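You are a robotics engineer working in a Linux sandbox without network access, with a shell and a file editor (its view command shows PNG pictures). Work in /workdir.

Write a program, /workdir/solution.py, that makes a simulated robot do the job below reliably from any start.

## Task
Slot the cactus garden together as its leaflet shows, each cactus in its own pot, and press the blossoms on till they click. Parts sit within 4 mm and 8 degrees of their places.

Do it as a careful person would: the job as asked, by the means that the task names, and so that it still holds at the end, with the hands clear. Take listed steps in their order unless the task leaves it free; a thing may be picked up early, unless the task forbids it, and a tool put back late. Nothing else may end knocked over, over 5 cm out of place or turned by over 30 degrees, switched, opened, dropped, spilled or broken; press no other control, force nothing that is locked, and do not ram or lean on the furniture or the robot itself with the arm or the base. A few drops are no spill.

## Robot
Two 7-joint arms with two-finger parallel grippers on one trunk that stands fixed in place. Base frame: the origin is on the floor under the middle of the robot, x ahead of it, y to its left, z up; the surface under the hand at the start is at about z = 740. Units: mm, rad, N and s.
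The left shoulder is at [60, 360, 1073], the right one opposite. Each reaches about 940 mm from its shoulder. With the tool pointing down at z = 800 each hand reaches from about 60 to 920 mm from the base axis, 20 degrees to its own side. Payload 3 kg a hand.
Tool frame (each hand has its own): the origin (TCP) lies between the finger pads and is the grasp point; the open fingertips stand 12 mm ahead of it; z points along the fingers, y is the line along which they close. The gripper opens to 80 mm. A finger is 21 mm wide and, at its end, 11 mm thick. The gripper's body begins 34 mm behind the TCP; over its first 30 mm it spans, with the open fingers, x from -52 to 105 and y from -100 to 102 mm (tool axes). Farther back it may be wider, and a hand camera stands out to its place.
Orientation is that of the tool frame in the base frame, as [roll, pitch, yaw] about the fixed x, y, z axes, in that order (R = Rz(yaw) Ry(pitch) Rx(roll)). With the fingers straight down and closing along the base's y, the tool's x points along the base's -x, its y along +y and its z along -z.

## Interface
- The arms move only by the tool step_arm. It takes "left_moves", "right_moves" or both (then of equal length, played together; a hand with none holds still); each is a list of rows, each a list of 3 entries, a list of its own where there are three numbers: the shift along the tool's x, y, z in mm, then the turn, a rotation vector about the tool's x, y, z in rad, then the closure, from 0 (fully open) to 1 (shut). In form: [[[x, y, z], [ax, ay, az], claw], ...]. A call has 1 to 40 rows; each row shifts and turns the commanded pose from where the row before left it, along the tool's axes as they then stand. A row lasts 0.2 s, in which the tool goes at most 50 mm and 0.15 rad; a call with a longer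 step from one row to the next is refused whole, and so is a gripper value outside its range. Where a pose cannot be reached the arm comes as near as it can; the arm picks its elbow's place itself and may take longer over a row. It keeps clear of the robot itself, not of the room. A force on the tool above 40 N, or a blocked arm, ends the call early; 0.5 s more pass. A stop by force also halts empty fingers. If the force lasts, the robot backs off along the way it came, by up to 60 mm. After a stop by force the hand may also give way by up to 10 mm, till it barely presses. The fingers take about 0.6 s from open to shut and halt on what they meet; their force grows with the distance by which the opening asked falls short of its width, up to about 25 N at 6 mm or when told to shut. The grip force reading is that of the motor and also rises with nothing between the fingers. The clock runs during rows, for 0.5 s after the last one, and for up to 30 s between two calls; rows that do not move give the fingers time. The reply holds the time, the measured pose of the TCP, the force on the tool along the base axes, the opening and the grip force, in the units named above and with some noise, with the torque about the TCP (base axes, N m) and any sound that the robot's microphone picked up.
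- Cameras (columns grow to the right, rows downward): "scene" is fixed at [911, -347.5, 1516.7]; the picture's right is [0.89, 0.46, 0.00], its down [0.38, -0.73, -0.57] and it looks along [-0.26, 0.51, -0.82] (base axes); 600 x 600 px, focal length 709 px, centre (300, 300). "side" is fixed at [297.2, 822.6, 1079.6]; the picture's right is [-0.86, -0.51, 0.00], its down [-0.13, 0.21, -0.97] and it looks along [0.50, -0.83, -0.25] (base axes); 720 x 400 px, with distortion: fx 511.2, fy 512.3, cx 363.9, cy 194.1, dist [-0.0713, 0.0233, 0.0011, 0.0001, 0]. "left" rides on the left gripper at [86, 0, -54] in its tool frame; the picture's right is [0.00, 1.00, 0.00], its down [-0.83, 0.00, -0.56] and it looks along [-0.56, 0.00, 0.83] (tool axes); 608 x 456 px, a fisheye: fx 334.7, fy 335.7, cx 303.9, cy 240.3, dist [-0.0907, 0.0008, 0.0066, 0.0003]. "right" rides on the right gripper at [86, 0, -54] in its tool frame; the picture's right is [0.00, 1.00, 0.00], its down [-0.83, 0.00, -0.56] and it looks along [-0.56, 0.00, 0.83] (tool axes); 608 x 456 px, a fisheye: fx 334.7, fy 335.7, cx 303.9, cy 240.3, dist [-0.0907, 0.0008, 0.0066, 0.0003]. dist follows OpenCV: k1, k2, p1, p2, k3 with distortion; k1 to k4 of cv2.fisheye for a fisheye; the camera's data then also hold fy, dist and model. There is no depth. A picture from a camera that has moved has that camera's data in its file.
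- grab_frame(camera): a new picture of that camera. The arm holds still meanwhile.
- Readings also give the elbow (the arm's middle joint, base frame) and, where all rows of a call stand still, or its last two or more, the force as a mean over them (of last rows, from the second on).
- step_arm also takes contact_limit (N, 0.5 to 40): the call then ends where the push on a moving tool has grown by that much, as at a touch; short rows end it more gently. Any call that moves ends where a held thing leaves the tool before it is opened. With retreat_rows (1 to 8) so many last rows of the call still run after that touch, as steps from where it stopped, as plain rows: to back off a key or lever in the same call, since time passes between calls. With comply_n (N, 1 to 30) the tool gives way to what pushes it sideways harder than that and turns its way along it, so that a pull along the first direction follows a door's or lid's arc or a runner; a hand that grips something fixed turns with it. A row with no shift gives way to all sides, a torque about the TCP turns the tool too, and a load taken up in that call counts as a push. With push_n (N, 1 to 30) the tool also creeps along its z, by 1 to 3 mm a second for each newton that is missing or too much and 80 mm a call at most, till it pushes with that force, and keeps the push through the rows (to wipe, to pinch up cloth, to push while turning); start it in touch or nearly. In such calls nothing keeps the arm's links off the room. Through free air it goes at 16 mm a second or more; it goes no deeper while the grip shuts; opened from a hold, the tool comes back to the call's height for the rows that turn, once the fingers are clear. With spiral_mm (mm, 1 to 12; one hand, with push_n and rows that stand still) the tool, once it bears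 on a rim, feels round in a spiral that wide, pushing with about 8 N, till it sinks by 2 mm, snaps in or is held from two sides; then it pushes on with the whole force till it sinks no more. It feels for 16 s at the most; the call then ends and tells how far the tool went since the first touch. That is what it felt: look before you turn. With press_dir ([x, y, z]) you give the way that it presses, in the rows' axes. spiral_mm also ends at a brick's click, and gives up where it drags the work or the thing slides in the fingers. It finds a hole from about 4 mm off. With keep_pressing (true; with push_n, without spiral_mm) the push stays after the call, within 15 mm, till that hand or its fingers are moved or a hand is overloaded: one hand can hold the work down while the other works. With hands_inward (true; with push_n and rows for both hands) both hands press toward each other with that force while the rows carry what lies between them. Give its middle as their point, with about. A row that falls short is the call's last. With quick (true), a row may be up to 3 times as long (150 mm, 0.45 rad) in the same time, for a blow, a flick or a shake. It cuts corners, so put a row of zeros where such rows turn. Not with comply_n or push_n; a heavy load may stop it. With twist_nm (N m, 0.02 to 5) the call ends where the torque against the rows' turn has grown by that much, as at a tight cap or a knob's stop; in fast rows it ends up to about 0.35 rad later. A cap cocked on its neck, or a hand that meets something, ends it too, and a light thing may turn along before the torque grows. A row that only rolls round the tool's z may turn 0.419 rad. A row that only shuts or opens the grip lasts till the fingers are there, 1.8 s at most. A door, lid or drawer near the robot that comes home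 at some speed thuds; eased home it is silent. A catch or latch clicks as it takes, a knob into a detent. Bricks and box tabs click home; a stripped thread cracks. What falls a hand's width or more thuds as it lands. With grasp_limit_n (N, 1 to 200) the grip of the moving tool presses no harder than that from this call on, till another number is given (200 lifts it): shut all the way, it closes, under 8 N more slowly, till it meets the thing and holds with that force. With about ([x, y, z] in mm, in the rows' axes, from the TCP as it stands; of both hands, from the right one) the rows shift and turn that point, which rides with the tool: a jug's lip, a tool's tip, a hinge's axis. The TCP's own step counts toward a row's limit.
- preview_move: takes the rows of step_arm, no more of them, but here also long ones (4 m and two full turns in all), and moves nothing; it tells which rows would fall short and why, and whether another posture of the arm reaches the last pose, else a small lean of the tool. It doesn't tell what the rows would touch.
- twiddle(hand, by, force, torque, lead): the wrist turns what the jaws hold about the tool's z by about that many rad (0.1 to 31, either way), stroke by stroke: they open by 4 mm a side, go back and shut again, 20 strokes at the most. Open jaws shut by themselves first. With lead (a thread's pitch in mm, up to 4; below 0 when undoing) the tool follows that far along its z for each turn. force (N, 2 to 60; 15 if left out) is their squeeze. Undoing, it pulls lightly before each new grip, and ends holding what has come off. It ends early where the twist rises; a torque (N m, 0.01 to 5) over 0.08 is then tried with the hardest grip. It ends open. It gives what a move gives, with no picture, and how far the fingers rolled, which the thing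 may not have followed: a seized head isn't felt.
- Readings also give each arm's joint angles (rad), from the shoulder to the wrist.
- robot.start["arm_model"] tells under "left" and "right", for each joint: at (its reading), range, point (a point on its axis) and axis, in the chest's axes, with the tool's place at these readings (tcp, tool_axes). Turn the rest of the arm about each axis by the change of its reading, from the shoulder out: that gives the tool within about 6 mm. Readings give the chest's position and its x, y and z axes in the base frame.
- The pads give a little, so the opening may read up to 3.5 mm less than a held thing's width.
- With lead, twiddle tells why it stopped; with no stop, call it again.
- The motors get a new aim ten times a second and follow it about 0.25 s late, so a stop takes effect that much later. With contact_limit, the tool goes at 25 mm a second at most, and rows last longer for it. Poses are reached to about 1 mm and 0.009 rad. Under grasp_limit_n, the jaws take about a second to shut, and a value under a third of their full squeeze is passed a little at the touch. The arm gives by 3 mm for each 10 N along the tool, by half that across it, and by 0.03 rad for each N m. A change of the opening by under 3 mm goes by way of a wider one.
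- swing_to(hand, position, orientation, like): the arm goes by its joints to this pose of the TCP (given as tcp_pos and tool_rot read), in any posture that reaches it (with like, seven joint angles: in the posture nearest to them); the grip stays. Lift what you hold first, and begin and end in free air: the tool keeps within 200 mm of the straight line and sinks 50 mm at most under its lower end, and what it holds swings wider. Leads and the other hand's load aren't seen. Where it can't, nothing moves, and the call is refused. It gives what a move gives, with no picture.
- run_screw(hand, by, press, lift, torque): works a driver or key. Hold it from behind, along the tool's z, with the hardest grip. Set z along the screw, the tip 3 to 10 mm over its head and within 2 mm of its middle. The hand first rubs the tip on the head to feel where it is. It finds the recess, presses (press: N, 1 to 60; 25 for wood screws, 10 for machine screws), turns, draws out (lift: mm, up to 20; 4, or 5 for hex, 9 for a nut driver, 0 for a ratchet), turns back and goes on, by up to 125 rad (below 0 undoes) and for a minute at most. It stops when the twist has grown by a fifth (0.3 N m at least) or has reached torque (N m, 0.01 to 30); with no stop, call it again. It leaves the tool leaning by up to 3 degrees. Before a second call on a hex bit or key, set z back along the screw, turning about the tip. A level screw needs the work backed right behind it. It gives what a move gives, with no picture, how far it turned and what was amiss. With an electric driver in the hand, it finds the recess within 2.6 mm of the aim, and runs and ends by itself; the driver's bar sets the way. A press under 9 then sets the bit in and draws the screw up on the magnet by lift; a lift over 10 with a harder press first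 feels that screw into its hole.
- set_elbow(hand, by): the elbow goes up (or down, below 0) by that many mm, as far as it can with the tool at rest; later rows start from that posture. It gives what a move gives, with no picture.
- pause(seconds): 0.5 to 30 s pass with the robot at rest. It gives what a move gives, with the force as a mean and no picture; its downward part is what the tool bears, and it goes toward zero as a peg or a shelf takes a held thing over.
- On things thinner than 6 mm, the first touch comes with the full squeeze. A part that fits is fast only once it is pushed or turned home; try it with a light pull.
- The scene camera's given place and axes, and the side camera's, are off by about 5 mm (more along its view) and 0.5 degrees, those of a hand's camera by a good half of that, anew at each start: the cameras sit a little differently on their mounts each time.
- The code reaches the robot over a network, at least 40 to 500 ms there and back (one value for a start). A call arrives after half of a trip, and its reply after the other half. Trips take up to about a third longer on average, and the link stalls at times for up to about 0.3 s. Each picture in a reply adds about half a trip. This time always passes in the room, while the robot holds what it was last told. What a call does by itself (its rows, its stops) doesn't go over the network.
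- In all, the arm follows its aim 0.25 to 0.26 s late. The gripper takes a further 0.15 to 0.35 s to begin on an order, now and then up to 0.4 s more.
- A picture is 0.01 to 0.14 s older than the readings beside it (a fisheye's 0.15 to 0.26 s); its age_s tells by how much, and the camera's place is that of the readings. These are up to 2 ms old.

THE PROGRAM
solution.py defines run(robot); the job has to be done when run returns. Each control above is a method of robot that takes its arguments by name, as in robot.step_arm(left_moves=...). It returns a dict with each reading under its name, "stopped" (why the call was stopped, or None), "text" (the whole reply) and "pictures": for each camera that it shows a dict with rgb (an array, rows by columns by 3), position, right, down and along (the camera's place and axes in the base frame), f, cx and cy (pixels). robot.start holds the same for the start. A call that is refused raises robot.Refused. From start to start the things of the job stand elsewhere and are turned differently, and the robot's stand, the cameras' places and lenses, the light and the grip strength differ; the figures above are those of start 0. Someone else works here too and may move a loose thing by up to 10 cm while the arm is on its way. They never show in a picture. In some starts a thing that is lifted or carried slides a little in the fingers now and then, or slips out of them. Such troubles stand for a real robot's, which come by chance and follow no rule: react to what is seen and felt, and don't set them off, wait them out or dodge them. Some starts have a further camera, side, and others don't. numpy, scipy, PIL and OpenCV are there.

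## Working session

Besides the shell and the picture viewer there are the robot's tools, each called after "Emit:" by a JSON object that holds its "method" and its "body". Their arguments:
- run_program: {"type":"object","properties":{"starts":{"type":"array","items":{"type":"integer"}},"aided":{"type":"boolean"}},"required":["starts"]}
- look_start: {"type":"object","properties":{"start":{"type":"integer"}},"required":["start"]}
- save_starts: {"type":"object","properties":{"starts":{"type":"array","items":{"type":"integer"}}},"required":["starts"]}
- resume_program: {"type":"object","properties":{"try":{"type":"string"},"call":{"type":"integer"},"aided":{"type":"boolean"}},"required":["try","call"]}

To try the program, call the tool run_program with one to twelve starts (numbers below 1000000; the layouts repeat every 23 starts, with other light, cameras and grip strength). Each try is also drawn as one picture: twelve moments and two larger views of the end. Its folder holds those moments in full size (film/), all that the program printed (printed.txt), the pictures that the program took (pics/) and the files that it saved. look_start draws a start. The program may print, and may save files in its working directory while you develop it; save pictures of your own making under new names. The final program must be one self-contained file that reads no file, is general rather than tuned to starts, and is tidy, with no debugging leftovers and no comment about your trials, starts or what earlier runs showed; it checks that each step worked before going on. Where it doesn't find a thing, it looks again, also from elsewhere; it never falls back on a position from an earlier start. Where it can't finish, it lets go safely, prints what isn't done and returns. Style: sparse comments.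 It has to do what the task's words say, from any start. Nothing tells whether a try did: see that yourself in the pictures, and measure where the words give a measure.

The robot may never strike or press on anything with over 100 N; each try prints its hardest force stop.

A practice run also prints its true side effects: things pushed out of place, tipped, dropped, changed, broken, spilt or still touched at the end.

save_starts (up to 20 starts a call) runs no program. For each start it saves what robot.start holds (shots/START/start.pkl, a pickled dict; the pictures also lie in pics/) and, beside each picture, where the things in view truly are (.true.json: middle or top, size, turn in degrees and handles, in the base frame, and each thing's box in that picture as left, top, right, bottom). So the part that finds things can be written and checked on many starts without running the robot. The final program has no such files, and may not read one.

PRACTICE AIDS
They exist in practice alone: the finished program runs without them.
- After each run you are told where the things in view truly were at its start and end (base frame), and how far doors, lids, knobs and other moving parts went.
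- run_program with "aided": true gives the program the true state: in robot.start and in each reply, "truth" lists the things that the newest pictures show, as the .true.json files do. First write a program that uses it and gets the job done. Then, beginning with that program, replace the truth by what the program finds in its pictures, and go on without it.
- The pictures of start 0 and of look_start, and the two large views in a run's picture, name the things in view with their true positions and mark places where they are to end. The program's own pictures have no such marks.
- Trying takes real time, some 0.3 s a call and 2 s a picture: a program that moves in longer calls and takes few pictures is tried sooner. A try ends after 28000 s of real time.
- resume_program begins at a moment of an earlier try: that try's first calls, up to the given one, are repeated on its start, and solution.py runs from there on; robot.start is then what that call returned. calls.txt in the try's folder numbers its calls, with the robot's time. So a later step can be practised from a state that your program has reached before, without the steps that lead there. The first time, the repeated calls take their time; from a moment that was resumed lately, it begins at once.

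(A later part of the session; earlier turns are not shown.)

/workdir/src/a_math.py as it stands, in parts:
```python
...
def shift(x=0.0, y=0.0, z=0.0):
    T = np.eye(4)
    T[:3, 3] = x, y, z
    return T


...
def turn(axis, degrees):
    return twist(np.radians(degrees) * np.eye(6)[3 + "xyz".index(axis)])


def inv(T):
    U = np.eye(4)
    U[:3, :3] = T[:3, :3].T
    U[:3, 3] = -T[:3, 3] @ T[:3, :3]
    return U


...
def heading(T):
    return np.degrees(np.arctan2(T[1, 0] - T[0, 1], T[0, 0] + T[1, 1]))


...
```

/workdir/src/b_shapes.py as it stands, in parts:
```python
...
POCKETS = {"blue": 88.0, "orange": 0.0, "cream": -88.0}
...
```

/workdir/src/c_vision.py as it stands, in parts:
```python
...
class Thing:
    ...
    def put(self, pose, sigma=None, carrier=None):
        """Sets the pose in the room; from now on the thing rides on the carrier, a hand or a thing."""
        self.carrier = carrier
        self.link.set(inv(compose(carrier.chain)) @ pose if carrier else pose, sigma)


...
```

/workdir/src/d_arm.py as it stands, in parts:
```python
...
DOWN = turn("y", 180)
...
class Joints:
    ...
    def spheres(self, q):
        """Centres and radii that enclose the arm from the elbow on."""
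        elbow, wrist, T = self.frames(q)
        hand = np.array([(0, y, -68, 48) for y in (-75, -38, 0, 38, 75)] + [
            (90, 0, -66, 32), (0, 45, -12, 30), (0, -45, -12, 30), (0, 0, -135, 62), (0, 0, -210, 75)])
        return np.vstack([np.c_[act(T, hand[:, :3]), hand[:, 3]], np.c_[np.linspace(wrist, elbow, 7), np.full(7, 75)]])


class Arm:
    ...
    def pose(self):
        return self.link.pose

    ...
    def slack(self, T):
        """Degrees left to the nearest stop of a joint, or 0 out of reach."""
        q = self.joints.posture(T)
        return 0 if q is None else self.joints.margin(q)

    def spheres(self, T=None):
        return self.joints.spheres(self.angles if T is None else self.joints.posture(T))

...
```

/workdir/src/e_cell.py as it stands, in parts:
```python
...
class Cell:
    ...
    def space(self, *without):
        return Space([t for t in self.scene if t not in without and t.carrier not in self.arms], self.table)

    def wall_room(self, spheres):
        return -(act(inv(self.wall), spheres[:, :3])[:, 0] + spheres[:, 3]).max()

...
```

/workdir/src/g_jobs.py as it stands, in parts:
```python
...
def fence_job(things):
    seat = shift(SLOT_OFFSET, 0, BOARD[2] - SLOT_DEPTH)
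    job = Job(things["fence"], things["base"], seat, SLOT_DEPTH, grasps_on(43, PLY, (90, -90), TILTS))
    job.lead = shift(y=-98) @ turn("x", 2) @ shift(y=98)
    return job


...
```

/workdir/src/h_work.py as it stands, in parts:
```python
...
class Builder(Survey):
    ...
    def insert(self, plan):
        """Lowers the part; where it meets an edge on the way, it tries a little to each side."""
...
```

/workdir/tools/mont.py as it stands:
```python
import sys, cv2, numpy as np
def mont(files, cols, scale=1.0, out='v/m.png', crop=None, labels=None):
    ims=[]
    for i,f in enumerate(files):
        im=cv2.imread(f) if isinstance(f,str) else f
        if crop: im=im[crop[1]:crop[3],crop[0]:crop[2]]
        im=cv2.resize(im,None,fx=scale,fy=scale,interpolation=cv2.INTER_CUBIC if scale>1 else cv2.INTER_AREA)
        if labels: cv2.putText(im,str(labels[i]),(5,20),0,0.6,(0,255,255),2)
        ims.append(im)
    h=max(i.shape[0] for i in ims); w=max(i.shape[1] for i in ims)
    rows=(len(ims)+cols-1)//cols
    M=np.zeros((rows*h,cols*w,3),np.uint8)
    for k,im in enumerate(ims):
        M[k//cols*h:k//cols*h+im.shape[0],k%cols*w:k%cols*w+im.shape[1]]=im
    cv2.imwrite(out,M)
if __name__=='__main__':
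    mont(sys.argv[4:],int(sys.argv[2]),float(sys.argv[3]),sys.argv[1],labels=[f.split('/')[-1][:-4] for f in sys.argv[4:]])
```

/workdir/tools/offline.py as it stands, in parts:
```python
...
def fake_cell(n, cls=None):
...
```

View /workdir/start0/pics/000_scene.png

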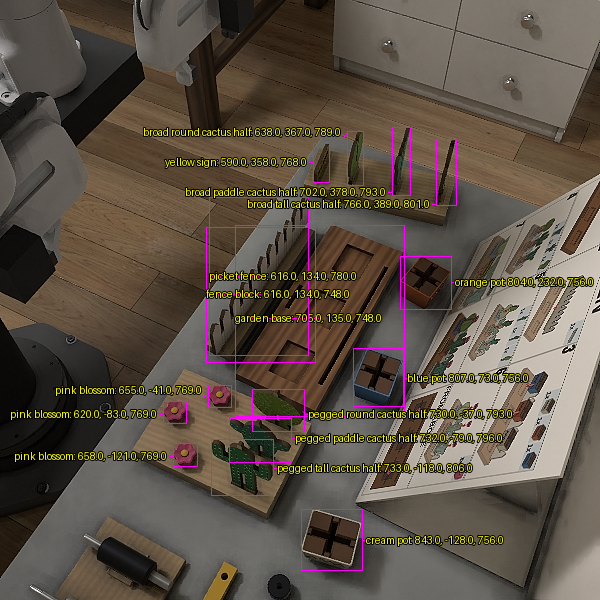

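```bash
cd /workdir; export OMP_NUM_THREADS=1 OPENBLAS_NUM_THREADS=1; cat > /tmp/t6.py <<'E'
exec(open('/workdir/tools/offline.py').read())
def log(*a): pass
def hb(opening):
    boxes = [[(-21, -102, -60), (21, 102, -34)], [(-25, -102, -105), (25, 102, -60)], [(-32, -45, -105), (32, 45, -60)],
             [(-52, -17, -82), (-30, 17, -45)], [(70, -22, -84), (110, 22, -48)],
             [(30, -9, -98), (78, 9, -66)], [(-48, -48, -270), (48, 48, -105)]]
    for side, (thick, back, front) in itertools.product((1, -1), ((13, 5, 12), (16, -2, 5), (20, -12, -2), (27, -34, -12))):
        a, b = sorted((side * opening / 2, side * (opening / 2 + thick)))
        boxes.append([(-10.5, a, back), (10.5, b, front)])
    return np.array(boxes, float)
def width_at(a):
    c,s=abs(np.cos(np.radians(a))),abs(np.sin(np.radians(a)))
    return min(53*c+45*s-2*min(c,s), (53+21*s)/(c+1e-9), (45+21*c)/(s+1e-9))
for n in map(int,sys.argv[1:]):
    c=fake_cell(n); th=c.things; B=th['base'].pose
    print(n,'base',B[:2,3].round(),round(heading(B)),'leaf',(inv(B)@th['leaflet 0'].pose)[0,3].round())
    f0=th['fence'].pose
    for col in POCKETS:
        pot=th[col+' pot']; out=[]
        for after in (0,1):
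            th['fence'].put(B@fence_job(th).seat if after else f0)
            sp=c.space(pot); best={}
            for yaw in range(0,360,10):
                w=width_at(yaw); bx=hb(min(80,w+10))
                for tilt in (0,8,-8,16,-16,24,-24,32,-32,40,-40,48,-48):
                    T=pot.pose@shift(z=32-2)@turn('z',yaw)@turn('y',tilt)@DOWN
                    room=sp.room(T,bx)
                    if room<0: continue
                    room=min(room,sp.room(T@shift(z=-15),bx),sp.room(T@shift(z=-35),bx))
                    for arm in c.arms:
                        s=arm.slack(T)
                        if s>0 and room>0 and c.wall_room(arm.spheres(T))>15:
                            cost=20/room+20/(min(s,25)+3)+abs(tilt)/20
                            k=yaw%90==0
                            if cost<best.get(k,(99,))[0]: best[k]=(cost,'%s y%d t%d r%.0f s%.0f'%(arm.side[0],yaw,tilt,room,s))
            out.append('%-22s %-22s'%(best.get(True,(0,'-'))[1],best.get(False,(0,'-'))[1]))
        L=inv(B)@pot.pose
        print('   %-6s u%4d v%4d a%4d | %s'%(col,L[0,3],L[1,3],(heading(L)+90)%180-90,' || '.join(out)),flush=True)
E
(python3 /tmp/t6.py 0 1 2 3 4 5 6 7 8 9 10 11 > /tmp/o1.txt 2>&1 & python3 /tmp/t6.py 12 13 14 15 16 17 18 19 20 21 22 > /tmp/o2.txt 2>&1; wait); cat /tmp/o1.txt /tmp/o2.txt
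```

```text
0 base [705. 135.] 0 leaf 136.0
   blue   u 102 v -62 a   5 | l y0 t-8 r17 s19       l y10 t-8 r17 s18      || l y0 t-8 r13 s19       l y350 t-8 r13 s20    
   orange u  99 v  97 a -10 | l y0 t0 r18 s31        l y10 t0 r18 s31       || l y0 t0 r11 s31        l y10 t0 r13 s31      
   cream  u 138 v-263 a -79 | r y90 t16 r6 s24       r y280 t-16 r12 s24    || r y90 t16 r6 s24       r y280 t-16 r12 s24   
1 base [705.  35.] 0 leaf 142.0
   blue   u 100 v -76 a   2 | -                      r y40 t-16 r5 s26      || -                      -                     
   orange u 103 v  99 a  -7 | -                      l y340 t0 r11 s16      || -                      l y40 t0 r3 s16       
   cream  u 107 v   0 a   0 | -                      r y220 t40 r3 s23      || -                      -                     
2 base [705.   2.] 0 leaf 146.0
   blue   u 105 v-148 a  -4 | -                      r y30 t0 r7 s17        || -                      -                     
   orange u 103 v  67 a  17 | l y180 t32 r3 s36      l y310 t-16 r8 s30     || -                      l y330 t-8 r2 s19     
   cream  u  98 v -21 a   1 | r y180 t-16 r5 s21     r y210 t-16 r10 s23    || r y180 t-16 r5 s21     r y170 t-16 r3 s19    
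3 base [707.  73.] -3 leaf 139.0
   blue   u 106 v -84 a   6 | -                      r y20 t-16 r12 s20     || -                      -                     
   orange u  99 v 105 a   3 | l y0 t0 r11 s20        l y350 t0 r8 s20       || l y0 t0 r11 s20        l y350 t0 r8 s20      
   cream  u 100 v  16 a   4 | l y0 t-8 r9 s21        l y10 t-8 r8 s20       || l y0 t-8 r9 s21        l y350 t-8 r8 s22     
4 base [701. -23.] 1 leaf 151.0
   blue   u  99 v -68 a   1 | r y0 t-8 r8 s25        r y140 t16 r7 s25      || r y0 t-8 r8 s25        r y10 t-8 r5 s26      
   orange u 105 v 107 a   9 | -                      l y220 t32 r8 s21      || -                      -                     
   cream  u  96 v  17 a   1 | r y0 t-16 r7 s20       l y350 t-16 r6 s18     || r y0 t-16 r7 s20       r y10 t-8 r4 s5       
5 base [705.  35.] 0 leaf 142.0
   blue   u  96 v -94 a   0 | -                      r y30 t-8 r7 s21       || -                      -                     
   orange u 183 v 264 a -49 | l y0 t-16 r2 s2        l y10 t-16 r6 s9       || l y0 t-16 r2 s2        l y10 t-16 r6 s9      
   cream  u 107 v   0 a   0 | l y0 t-16 r11 s20      l y350 t-16 r12 s22    || l y0 t-16 r7 s20       l y350 t-16 r7 s22    
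6 base [705. 134.] 1 leaf 144.0
   blue   u 102 v -97 a   1 | -                      l y320 t-16 r4 s24     || -                      l y140 t8 r1 s9       
   orange u 105 v 138 a   1 | l y0 t8 r15 s17        l y340 t0 r18 s32      || l y0 t8 r13 s17        l y350 t0 r15 s32     
   cream  u  95 v -26 a   1 | -                      l y320 t0 r3 s16       || -                      -                     
7 base [712. -14.] 1 leaf 132.0
   blue   u  98 v -90 a  -1 | r y0 t-8 r9 s23        r y10 t-8 r7 s23       || r y0 t-8 r9 s23        r y10 t-8 r7 s23      
   orange u 177 v 256 a -20 | -                      l y350 t-16 r3 s11     || -                      l y350 t-16 r3 s11    
   cream  u  99 v  -2 a  -1 | r y0 t-16 r7 s14       r y350 t-16 r8 s11     || r y0 t-16 r7 s14       r y10 t-16 r3 s16     
8 base [716.  -6.] 1 leaf 132.0
   blue   u  94 v -98 a  -1 | r y0 t0 r1 s5          r y10 t-8 r7 s24       || r y0 t0 r1 s5          r y10 t-8 r5 s24      
   orange u  97 v  77 a  -1 | l y0 t-8 r9 s17        l y350 t-8 r7 s18      || l y0 t-8 r9 s17        l y10 t-8 r7 s16      
   cream  u  95 v -10 a  -1 | r y0 t-16 r7 s15       r y10 t-16 r7 s17      || r y0 t-16 r7 s15       r y10 t-16 r2 s17     
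9 base [703. -31.] 1 leaf 146.0
   blue   u 100 v -80 a   2 | -                      r y220 t16 r5 s16      || -                      -                     
   orange u  99 v  87 a  -9 | l y0 t-8 r8 s20        l y330 t-16 r8 s31     || l y0 t-8 r8 s20        l y10 t-8 r6 s19      
   cream  u  94 v   0 a  -2 | r y0 t-16 r3 s27       l y140 t40 r4 s26      || r y0 t-16 r3 s27       r y10 t-8 r0 s16      
10 base [ 580. -219.] 45 leaf 140.0
   blue   u 115 v-257 a   8 | r y0 t0 r1 s7          r y190 t0 r4 s13       || r y0 t0 r1 s7          r y190 t0 r4 s13      
   orange u 192 v 263 a -81 | l y0 t-16 r10 s29      l y340 t-16 r12 s33    || l y0 t-16 r10 s29      l y340 t-16 r12 s33   
   cream  u  93 v  53 a   1 | l y0 t0 r18 s31        l y10 t0 r18 s28       || l y0 t0 r18 s31        l y10 t8 r16 s31      
11 base [704. -21.] 2 leaf 146.0
   blue   u  87 v-212 a  88 | -                      r y250 t-8 r8 s21      || -                      r y250 t-8 r8 s21     
   orange u 157 v 267 a -37 | -                      l y20 t8 r9 s21        || -                      l y20 t8 r9 s21       
   cream  u 105 v  19 a  -5 | l y0 t-16 r16 s14      l y340 t-16 r16 s17    || l y0 t-16 r8 s14       r y10 t-16 r8 s13     
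12 base [705.  35.] 0 leaf 146.0
   blue   u  97 v-145 a   1 | r y180 t16 r14 s38     r y350 t0 r18 s14      || r y0 t0 r8 s14         r y350 t-8 r17 s28    
   orange u 102 v  95 a  -6 | l y0 t-8 r14 s29       l y350 t-8 r14 s30     || l y0 t-8 r13 s29       l y10 t-8 r11 s29     
   cream  u 107 v   0 a   0 | l y0 t-16 r13 s20      l y10 t-16 r14 s17     || l y0 t-16 r7 s20       l y350 t-16 r7 s21    
13 base [703.  35.] 2 leaf 142.0
   blue   u  98 v-139 a  -1 | r y0 t-8 r17 s26       r y350 t0 r18 s10      || r y0 t-8 r16 s26       r y350 t-8 r13 s25    
   orange u 105 v  95 a   2 | -                      l y340 t0 r18 s18      || -                      l y350 t0 r6 s18      
   cream  u 101 v -34 a  10 | r y0 t-16 r16 s15      l y330 t-16 r16 s18    || r y0 t-16 r6 s15       l y350 t-16 r9 s15    
14 base [712.  60.] -2 leaf 161.0
   blue   u 135 v-239 a  77 | r y270 t8 r5 s20       r y290 t8 r2 s22       || r y270 t8 r5 s20       r y290 t8 r2 s22      
   orange u  95 v 116 a   2 | l y0 t0 r13 s21        l y350 t0 r11 s21      || l y0 t0 r13 s21        l y350 t0 r11 s21     
   cream  u  98 v  23 a   3 | l y0 t-8 r12 s19       l y10 t-8 r12 s18      || l y0 t-8 r12 s19       l y350 t-8 r10 s20    
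15 base [712.  -9.] 3 leaf 137.0
   blue   u  94 v -99 a  -3 | -                      r y30 t-8 r6 s23       || -                      r y10 t0 r5 s4        
   orange u 104 v  76 a  -3 | l y0 t-8 r9 s16        l y350 t-8 r7 s17      || l y0 t-8 r9 s16        l y350 t-8 r7 s17     
   cream  u  99 v -11 a  -3 | r y0 t-16 r7 s15       r y10 t-16 r7 s17      || r y0 t-16 r7 s15       r y10 t-16 r7 s17     
16 base [710.  67.] 0 leaf 135.0
   blue   u  95 v-116 a  -4 | -                      r y40 t-24 r5 s36      || -                      r y10 t-8 r3 s16      
   orange u  97 v  67 a   4 | l y0 t0 r2 s18         l y340 t0 r13 s18      || l y0 t0 r2 s18         l y350 t0 r8 s18      
   cream  u 102 v -32 a   0 | l y0 t-16 r6 s21       l y350 t-16 r4 s23     || l y0 t-16 r6 s21       l y350 t-16 r4 s23    
17 base [705.  85.] 0 leaf 152.0
   blue   u 106 v -70 a  -3 | l y180 t32 r1 s32      l y320 t-24 r8 s27     || l y0 t-24 r1 s26       l y350 t-16 r1 s18    
   orange u 104 v  96 a  -3 | -                      l y340 t0 r11 s23      || -                      l y340 t0 r1 s23      
   cream  u 101 v-149 a   8 | r y0 t-24 r2 s37       r y210 t8 r7 s18       || r y0 t-16 r2 s30       r y80 t-16 r5 s14     
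18 base [716.  -4.] -1 leaf 136.0
   blue   u  97 v -97 a   1 | r y0 t-8 r9 s23        r y10 t-8 r7 s24       || r y0 t-8 r9 s23        r y350 t-8 r7 s22     
   orange u  94 v  78 a   1 | l y0 t-8 r9 s18        l y350 t-8 r7 s18      || l y0 t-8 r9 s18        l y350 t-8 r6 s18     
   cream  u  96 v  -9 a   1 | r y0 t-16 r7 s15       r y10 t-16 r7 s17      || r y0 t-16 r7 s15       r y350 t-16 r2 s12    
19 base [703.  61.] -2 leaf 141.0
   blue   u 135 v-235 a -68 | r y270 t24 r1 s30      r y260 t8 r13 s26      || r y270 t24 r1 s30      r y260 t8 r13 s26     
   orange u  99 v 121 a   6 | -                      l y220 t48 r4 s38      || -                      l y340 t0 r1 s24      
   cream  u 103 v -11 a  13 | l y0 t-16 r16 s23      l y330 t-8 r17 s15     || l y0 t-8 r7 s11        l y350 t-8 r13 s13    
20 base [707.  11.] 0 leaf 141.0
   blue   u 102 v-135 a   2 | r y180 t40 r0 s28      r y220 t24 r6 s18      || -                      -                     
   orange u 175 v 226 a  85 | -                      -                      || -                      -                     
   cream  u 101 v -57 a  -7 | r y180 t16 r1 s23      r y50 t-24 r5 s33      || r y0 t-16 r1 s23       r y350 t-16 r1 s21    
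21 base [710. 106.] -2 leaf 140.0
   blue   u 105 v-105 a   2 | r y0 t-16 r7 s10       r y30 t-24 r8 s25      || r y0 t-16 r6 s10       r y10 t-16 r6 s13     
   orange u  96 v  85 a   3 | l y0 t0 r7 s24         l y340 t0 r16 s24      || l y0 t0 r7 s24         l y10 t0 r8 s24       
   cream  u 102 v -17 a   2 | l y0 t-8 r9 s19        l y350 t-8 r7 s20      || l y0 t-8 r9 s19        l y350 t-8 r7 s20     
22 base [708.   0.] -4 leaf 141.0
   blue   u 110 v -95 a   4 | r y0 t-8 r9 s23        r y10 t-8 r7 s24       || r y0 t-8 r5 s23        r y350 t-8 r4 s22     
   orange u 139 v 253 a  25 | -                      l y120 t-8 r6 s9       || -                      l y120 t-8 r6 s9      
   cream  u 104 v  -7 a   4 | r y0 t-16 r7 s15       l y330 t-24 r8 s22     || r y0 t-16 r7 s15       r y350 t-16 r8 s12    
```

```bash
cd /workdir; export OMP_NUM_THREADS=1 OPENBLAS_NUM_THREADS=1; python3 - <<'E'
s=open('/tmp/t6.py').read()
head=s[:s.index('for n in map')]
open('/tmp/t7.py','w').write(head+'''
def best_grasp(c,pot,aligned,roll,rng):
    sp=c.space(pot)
    def pose(p):
        return pot.pose@shift(z=32+p[5])@turn('z',p[0])@shift(p[3],p[4])@turn('y',p[1])@turn('x',p[2])@DOWN
    def score(p,bar):
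        w=width_at(p[0]); T=pose(p); bx=hb(min(80,w+8+2*abs(p[4])))
        if w+6+2*abs(p[4])>80: return -99,None
        room=sp.room(T,bx)
        pen=abs(p[1])/30+abs(p[2])/5+abs(p[3])/8+abs(p[4])/6+(p[5]+4)/6
        if min(room,12)-pen<bar: return -99,None
        room=min(room,sp.room(T@shift(z=-15),bx),sp.room(T@shift(z=-35),bx))
        s,arm=max((a.slack(T),i) for i,a in enumerate(c.arms))
        if s<=0: return -99,None
        return min(room,12)-pen-20/(s+1), '%s y%d t%d r%d x%d y%d z%d R%.0f s%.0f'%('lr'[arm],*p,room,s)
    lo,hi=np.array([-1e3,-55,-roll,-10,-8,-4]),np.array([1e3,55,roll,10,8,2])
    P=rng.uniform(lo,hi,(900,6)); P[:,0]=rng.integers(0,4,900)*90 if aligned else rng.uniform(0,360,900)
    pool=[]
    for p in P:
        v,t=score(p,pool[-1][0] if len(pool)>=5 else -50)
        if t: pool=sorted(pool+[(v,t,p)],key=lambda r:-r[0])[:5]
    out=[]
    for v,t,p in pool:
        for k in range(120):
            q=np.clip(p+rng.normal(size=6)*np.array([0 if aligned else 8,6,3,3,2,2])*(1-k/150),lo,hi)
            v2,t2=score(q,v)
            if v2>v: v,t,p=v2,t2,q
        out.append((v,t))
    return max(out) if out else (-99,'-')
for a in sys.argv[1:]:
    n=int(a[:-1]); col={'b':'blue','o':'orange','c':'cream'}[a[-1]]
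    c=fake_cell(n); th=c.things; B=th['base'].pose; pot=th[col+' pot']; rng=np.random.default_rng(0)
    f0=th['fence'].pose; out=[]
    for after,aligned,roll in ((0,1,0),(0,0,0),(0,0,12),(1,1,0)):
        th['fence'].put(B@fence_job(th).seat if after else f0)
        out.append('%-34s'%best_grasp(c,pot,aligned,roll,rng)[1])
    print('%3s'%a,' | '.join(out),flush=True)
''')
E
(python3 /tmp/t7.py 1b 1o 1c 2b 2o 3b 4o 5b 5o 6b 6c 7o 8b 9b 10b > /tmp/o1.txt 2>&1 & python3 /tmp/t7.py 11b 11o 13o 15b 16b 17b 17o 17c 19b 19o 20b 20o 20c 22o > /tmp/o2.txt 2>&1; wait); cat /tmp/o1.txt /tmp/o2.txt
```

```text
 1b r y0 t-9 r0 x-1 y0 z1 R3 s17       | r y224 t41 r0 x0 y0 z2 R8 s23      | r y220 t36 r0 x2 y2 z2 R8 s23      | r y0 t-9 r0 x0 y0 z2 R3 s16       
 1o l y0 t-29 r0 x-10 y-1 z-1 R-4 s39  | l y339 t0 r0 x0 y0 z1 R12 s16      | l y224 t37 r2 x1 y0 z1 R12 s39     | l y180 t26 r0 x10 y0 z-2 R-6 s42  
 1c l y0 t-12 r0 x-3 y0 z2 R2 s17      | l y134 t43 r0 x8 y0 z2 R9 s28      | l y220 t13 r10 x0 y0 z1 R10 s22    | l y0 t-11 r0 x-3 y0 z2 R3 s14     
 2b r y90 t0 r0 x0 y3 z1 R-8 s19       | r y25 t-1 r0 x8 y0 z-1 R12 s14     | r y27 t-1 r-3 x6 y3 z-4 R12 s16    | r y270 t0 r0 x0 y-2 z1 R-8 s16    
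 2o l y180 t28 r0 x7 y0 z2 R8 s37      | l y126 t16 r0 x0 y0 z0 R12 s21     | l y20 t-18 r-1 x1 y0 z0 R12 s23    | l y0 t-15 r0 x0 y-3 z-3 R3 s24    
 3b r y0 t-13 r0 x10 y0 z2 R-1 s7      | r y24 t-17 r0 x0 y0 z-4 R13 s22    | r y22 t-16 r0 x0 y0 z-4 R13 s20    | r y0 t-13 r0 x10 y-1 z2 R-1 s7    
 4o l y90 t3 r0 x0 y7 z-1 R-3 s12      | l y218 t33 r0 x0 y0 z2 R11 s23     | l y213 t41 r1 x5 y-1 z2 R11 s31    | l y0 t-19 r0 x-10 y0 z0 R-4 s38   
 5b r y270 t11 r0 x0 y-8 z-3 R-6 s17   | r y31 t-9 r0 x5 y0 z-2 R12 s20     | r y31 t-9 r0 x5 y-1 z1 R12 s20     | r y270 t7 r0 x0 y-1 z2 R-8 s10    
 5o l y0 t-21 r0 x7 y4 z2 R7 s5        | l y13 t-13 r0 x-9 y1 z1 R12 s12    | l y13 t-12 r2 x-10 y2 z-1 R11 s13  | l y0 t-19 r0 x2 y3 z1 R5 s5       
 6b l y0 t-12 r0 x0 y0 z-2 R-2 s18     | l y135 t28 r0 x-3 y0 z2 R11 s20    | l y313 t-24 r1 x2 y0 z2 R10 s32    | l y0 t-13 r0 x0 y0 z-1 R-2 s20    
 6c l y0 t0 r0 x0 y0 z-1 R-1 s17       | l y42 t-17 r0 x9 y0 z0 R8 s27      | l y142 t9 r7 x7 y0 z2 R10 s16      | l y0 t-1 r0 x0 y0 z-1 R-1 s19     
 7o l y0 t-19 r0 x-10 y6 z-4 R5 s23    | l y354 t-17 r0 x-7 y0 z1 R7 s19    | l y354 t-15 r-3 x-10 y2 z1 R9 s16  | l y180 t16 r0 x10 y0 z-4 R5 s20   
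 8b r y0 t-3 r0 x10 y0 z-4 R8 s7       | r y25 t-21 r0 x-3 y0 z1 R10 s40    | r y10 t-4 r5 x0 y-2 z1 R12 s20     | r y0 t-3 r0 x10 y0 z-4 R8 s7      
 9b r y0 t-1 r0 x10 y0 z1 R-5 s10      | r y136 t35 r0 x-3 y0 z1 R10 s34    | r y137 t35 r0 x-2 y0 z2 R11 s34    | r y270 t0 r0 x0 y-2 z2 R-7 s16    
10b r y0 t7 r0 x0 y8 z-3 R7 s10        | r y186 t-6 r0 x4 y-8 z-1 R12 s15   | r y186 t-10 r3 x8 y-2 z-3 R11 s13  | r y0 t4 r0 x-10 y8 z-4 R10 s6     
11b r y270 t6 r0 x0 y8 z-4 R0 s40      | r y248 t-4 r0 x-7 y0 z0 R12 s23    | r y249 t-9 r0 x-2 y1 z0 R12 s17    | r y270 t6 r0 x0 y8 z-4 R0 s40     
11o l y180 t-5 r0 x10 y6 z-3 R1 s6     | l y20 t4 r0 x1 y-2 z-2 R12 s16     | l y20 t4 r0 x3 y-2 z-4 R12 s16     | l y180 t-8 r0 x9 y8 z-4 R-0 s12   
13o l y0 t1 r0 x10 y0 z-2 R2 s7        | l y338 t-3 r0 x0 y0 z-4 R15 s26    | l y334 t-4 r0 x0 y0 z-3 R14 s27    | l y0 t1 r0 x10 y0 z-4 R2 s8       
15b r y0 t-4 r0 x9 y0 z-3 R-3 s8       | r y28 t-15 r0 x-2 y0 z1 R10 s35    | r y32 t-22 r0 x0 y0 z1 R10 s39     | r y0 t-4 r0 x10 y0 z-1 R-3 s8     
16b r y0 t-14 r0 x0 y5 z0 R-0 s23      | r y216 t18 r0 x0 y2 z2 R8 s25      | r y138 t26 r-7 x-2 y0 z2 R11 s27   | r y0 t-12 r0 x0 y5 z0 R-0 s20     
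17b l y0 t-13 r0 x-9 y0 z2 R5 s18      | r y224 t24 r0 x-1 y0 z0 R11 s20    | r y226 t27 r2 x0 y0 z1 R12 s21     | l y0 t-13 r0 x-10 y0 z2 R5 s19    
17o l y0 t3 r0 x9 y0 z-3 R-1 s7        | l y337 t-1 r0 x0 y-1 z-3 R12 s26   | l y342 t1 r0 x2 y1 z-2 R12 s18     | l y0 t3 r0 x10 y0 z-2 R-1 s7      
17c r y0 t-12 r0 x-10 y0 z2 R6 s31     | r y79 t-18 r0 x-2 y0 z2 R11 s17    | r y256 t21 r-3 x1 y0 z1 R12 s14    | r y180 t10 r0 x6 y0 z2 R6 s27     
19b r y270 t19 r0 x0 y8 z-4 R9 s28     | r y260 t9 r0 x0 y0 z-4 R13 s28     | r y253 t12 r0 x0 y0 z-4 R14 s32    | r y270 t16 r0 x4 y8 z-3 R10 s28   
19o l y0 t4 r0 x10 y1 z-4 R-3 s8       | l y339 t2 r0 x7 y-4 z-3 R11 s14    | l y344 t4 r0 x7 y5 z0 R9 s9        | l y0 t3 r0 x10 y-2 z-4 R-3 s8     
20b r y0 t-3 r0 x-3 y0 z1 R4 s23       | r y218 t32 r0 x4 y0 z1 R9 s21      | r y298 t-24 r9 x-7 y0 z2 R11 s26   | r y0 t-5 r0 x-3 y0 z2 R4 s26      
20o l y270 t13 r0 x9 y0 z1 R-1 s17     | l y256 t17 r0 x9 y-3 z2 R2 s21     | l y253 t19 r6 x5 y0 z0 R2 s16      | l y270 t13 r0 x10 y0 z0 R-0 s18   
20c r y0 t-10 r0 x-10 y0 z2 R5 s21     | r y234 t42 r0 x-1 y0 z1 R8 s26     | r y225 t23 r8 x-8 y0 z1 R10 s30    | r y0 t-10 r0 x-10 y0 z2 R5 s22    
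22o l y0 t23 r0 x10 y-2 z2 R-4 s35     | l y120 t-9 r0 x0 y1 z0 R7 s12      | l y320 t15 r10 x8 y-2 z1 R10 s16   | l y0 t23 r0 x10 y-1 z1 R-4 s35    
```

```bash
cd /workdir; python3 - <<'E'
import cv2,sys
sys.path.insert(0,'tools')
from mont import mont
ims=[]
import json,numpy as np
for n in (20,1,3,22):
    im=cv2.imread(f'shots/{n}/pics/000_scene.png'); im=np.clip(im*1.5,0,255).astype(np.uint8)
    ims.append(im[80:600,60:600])
mont(ims,2,1.3,'v/a.png')
E
```

```text
(no output)
```

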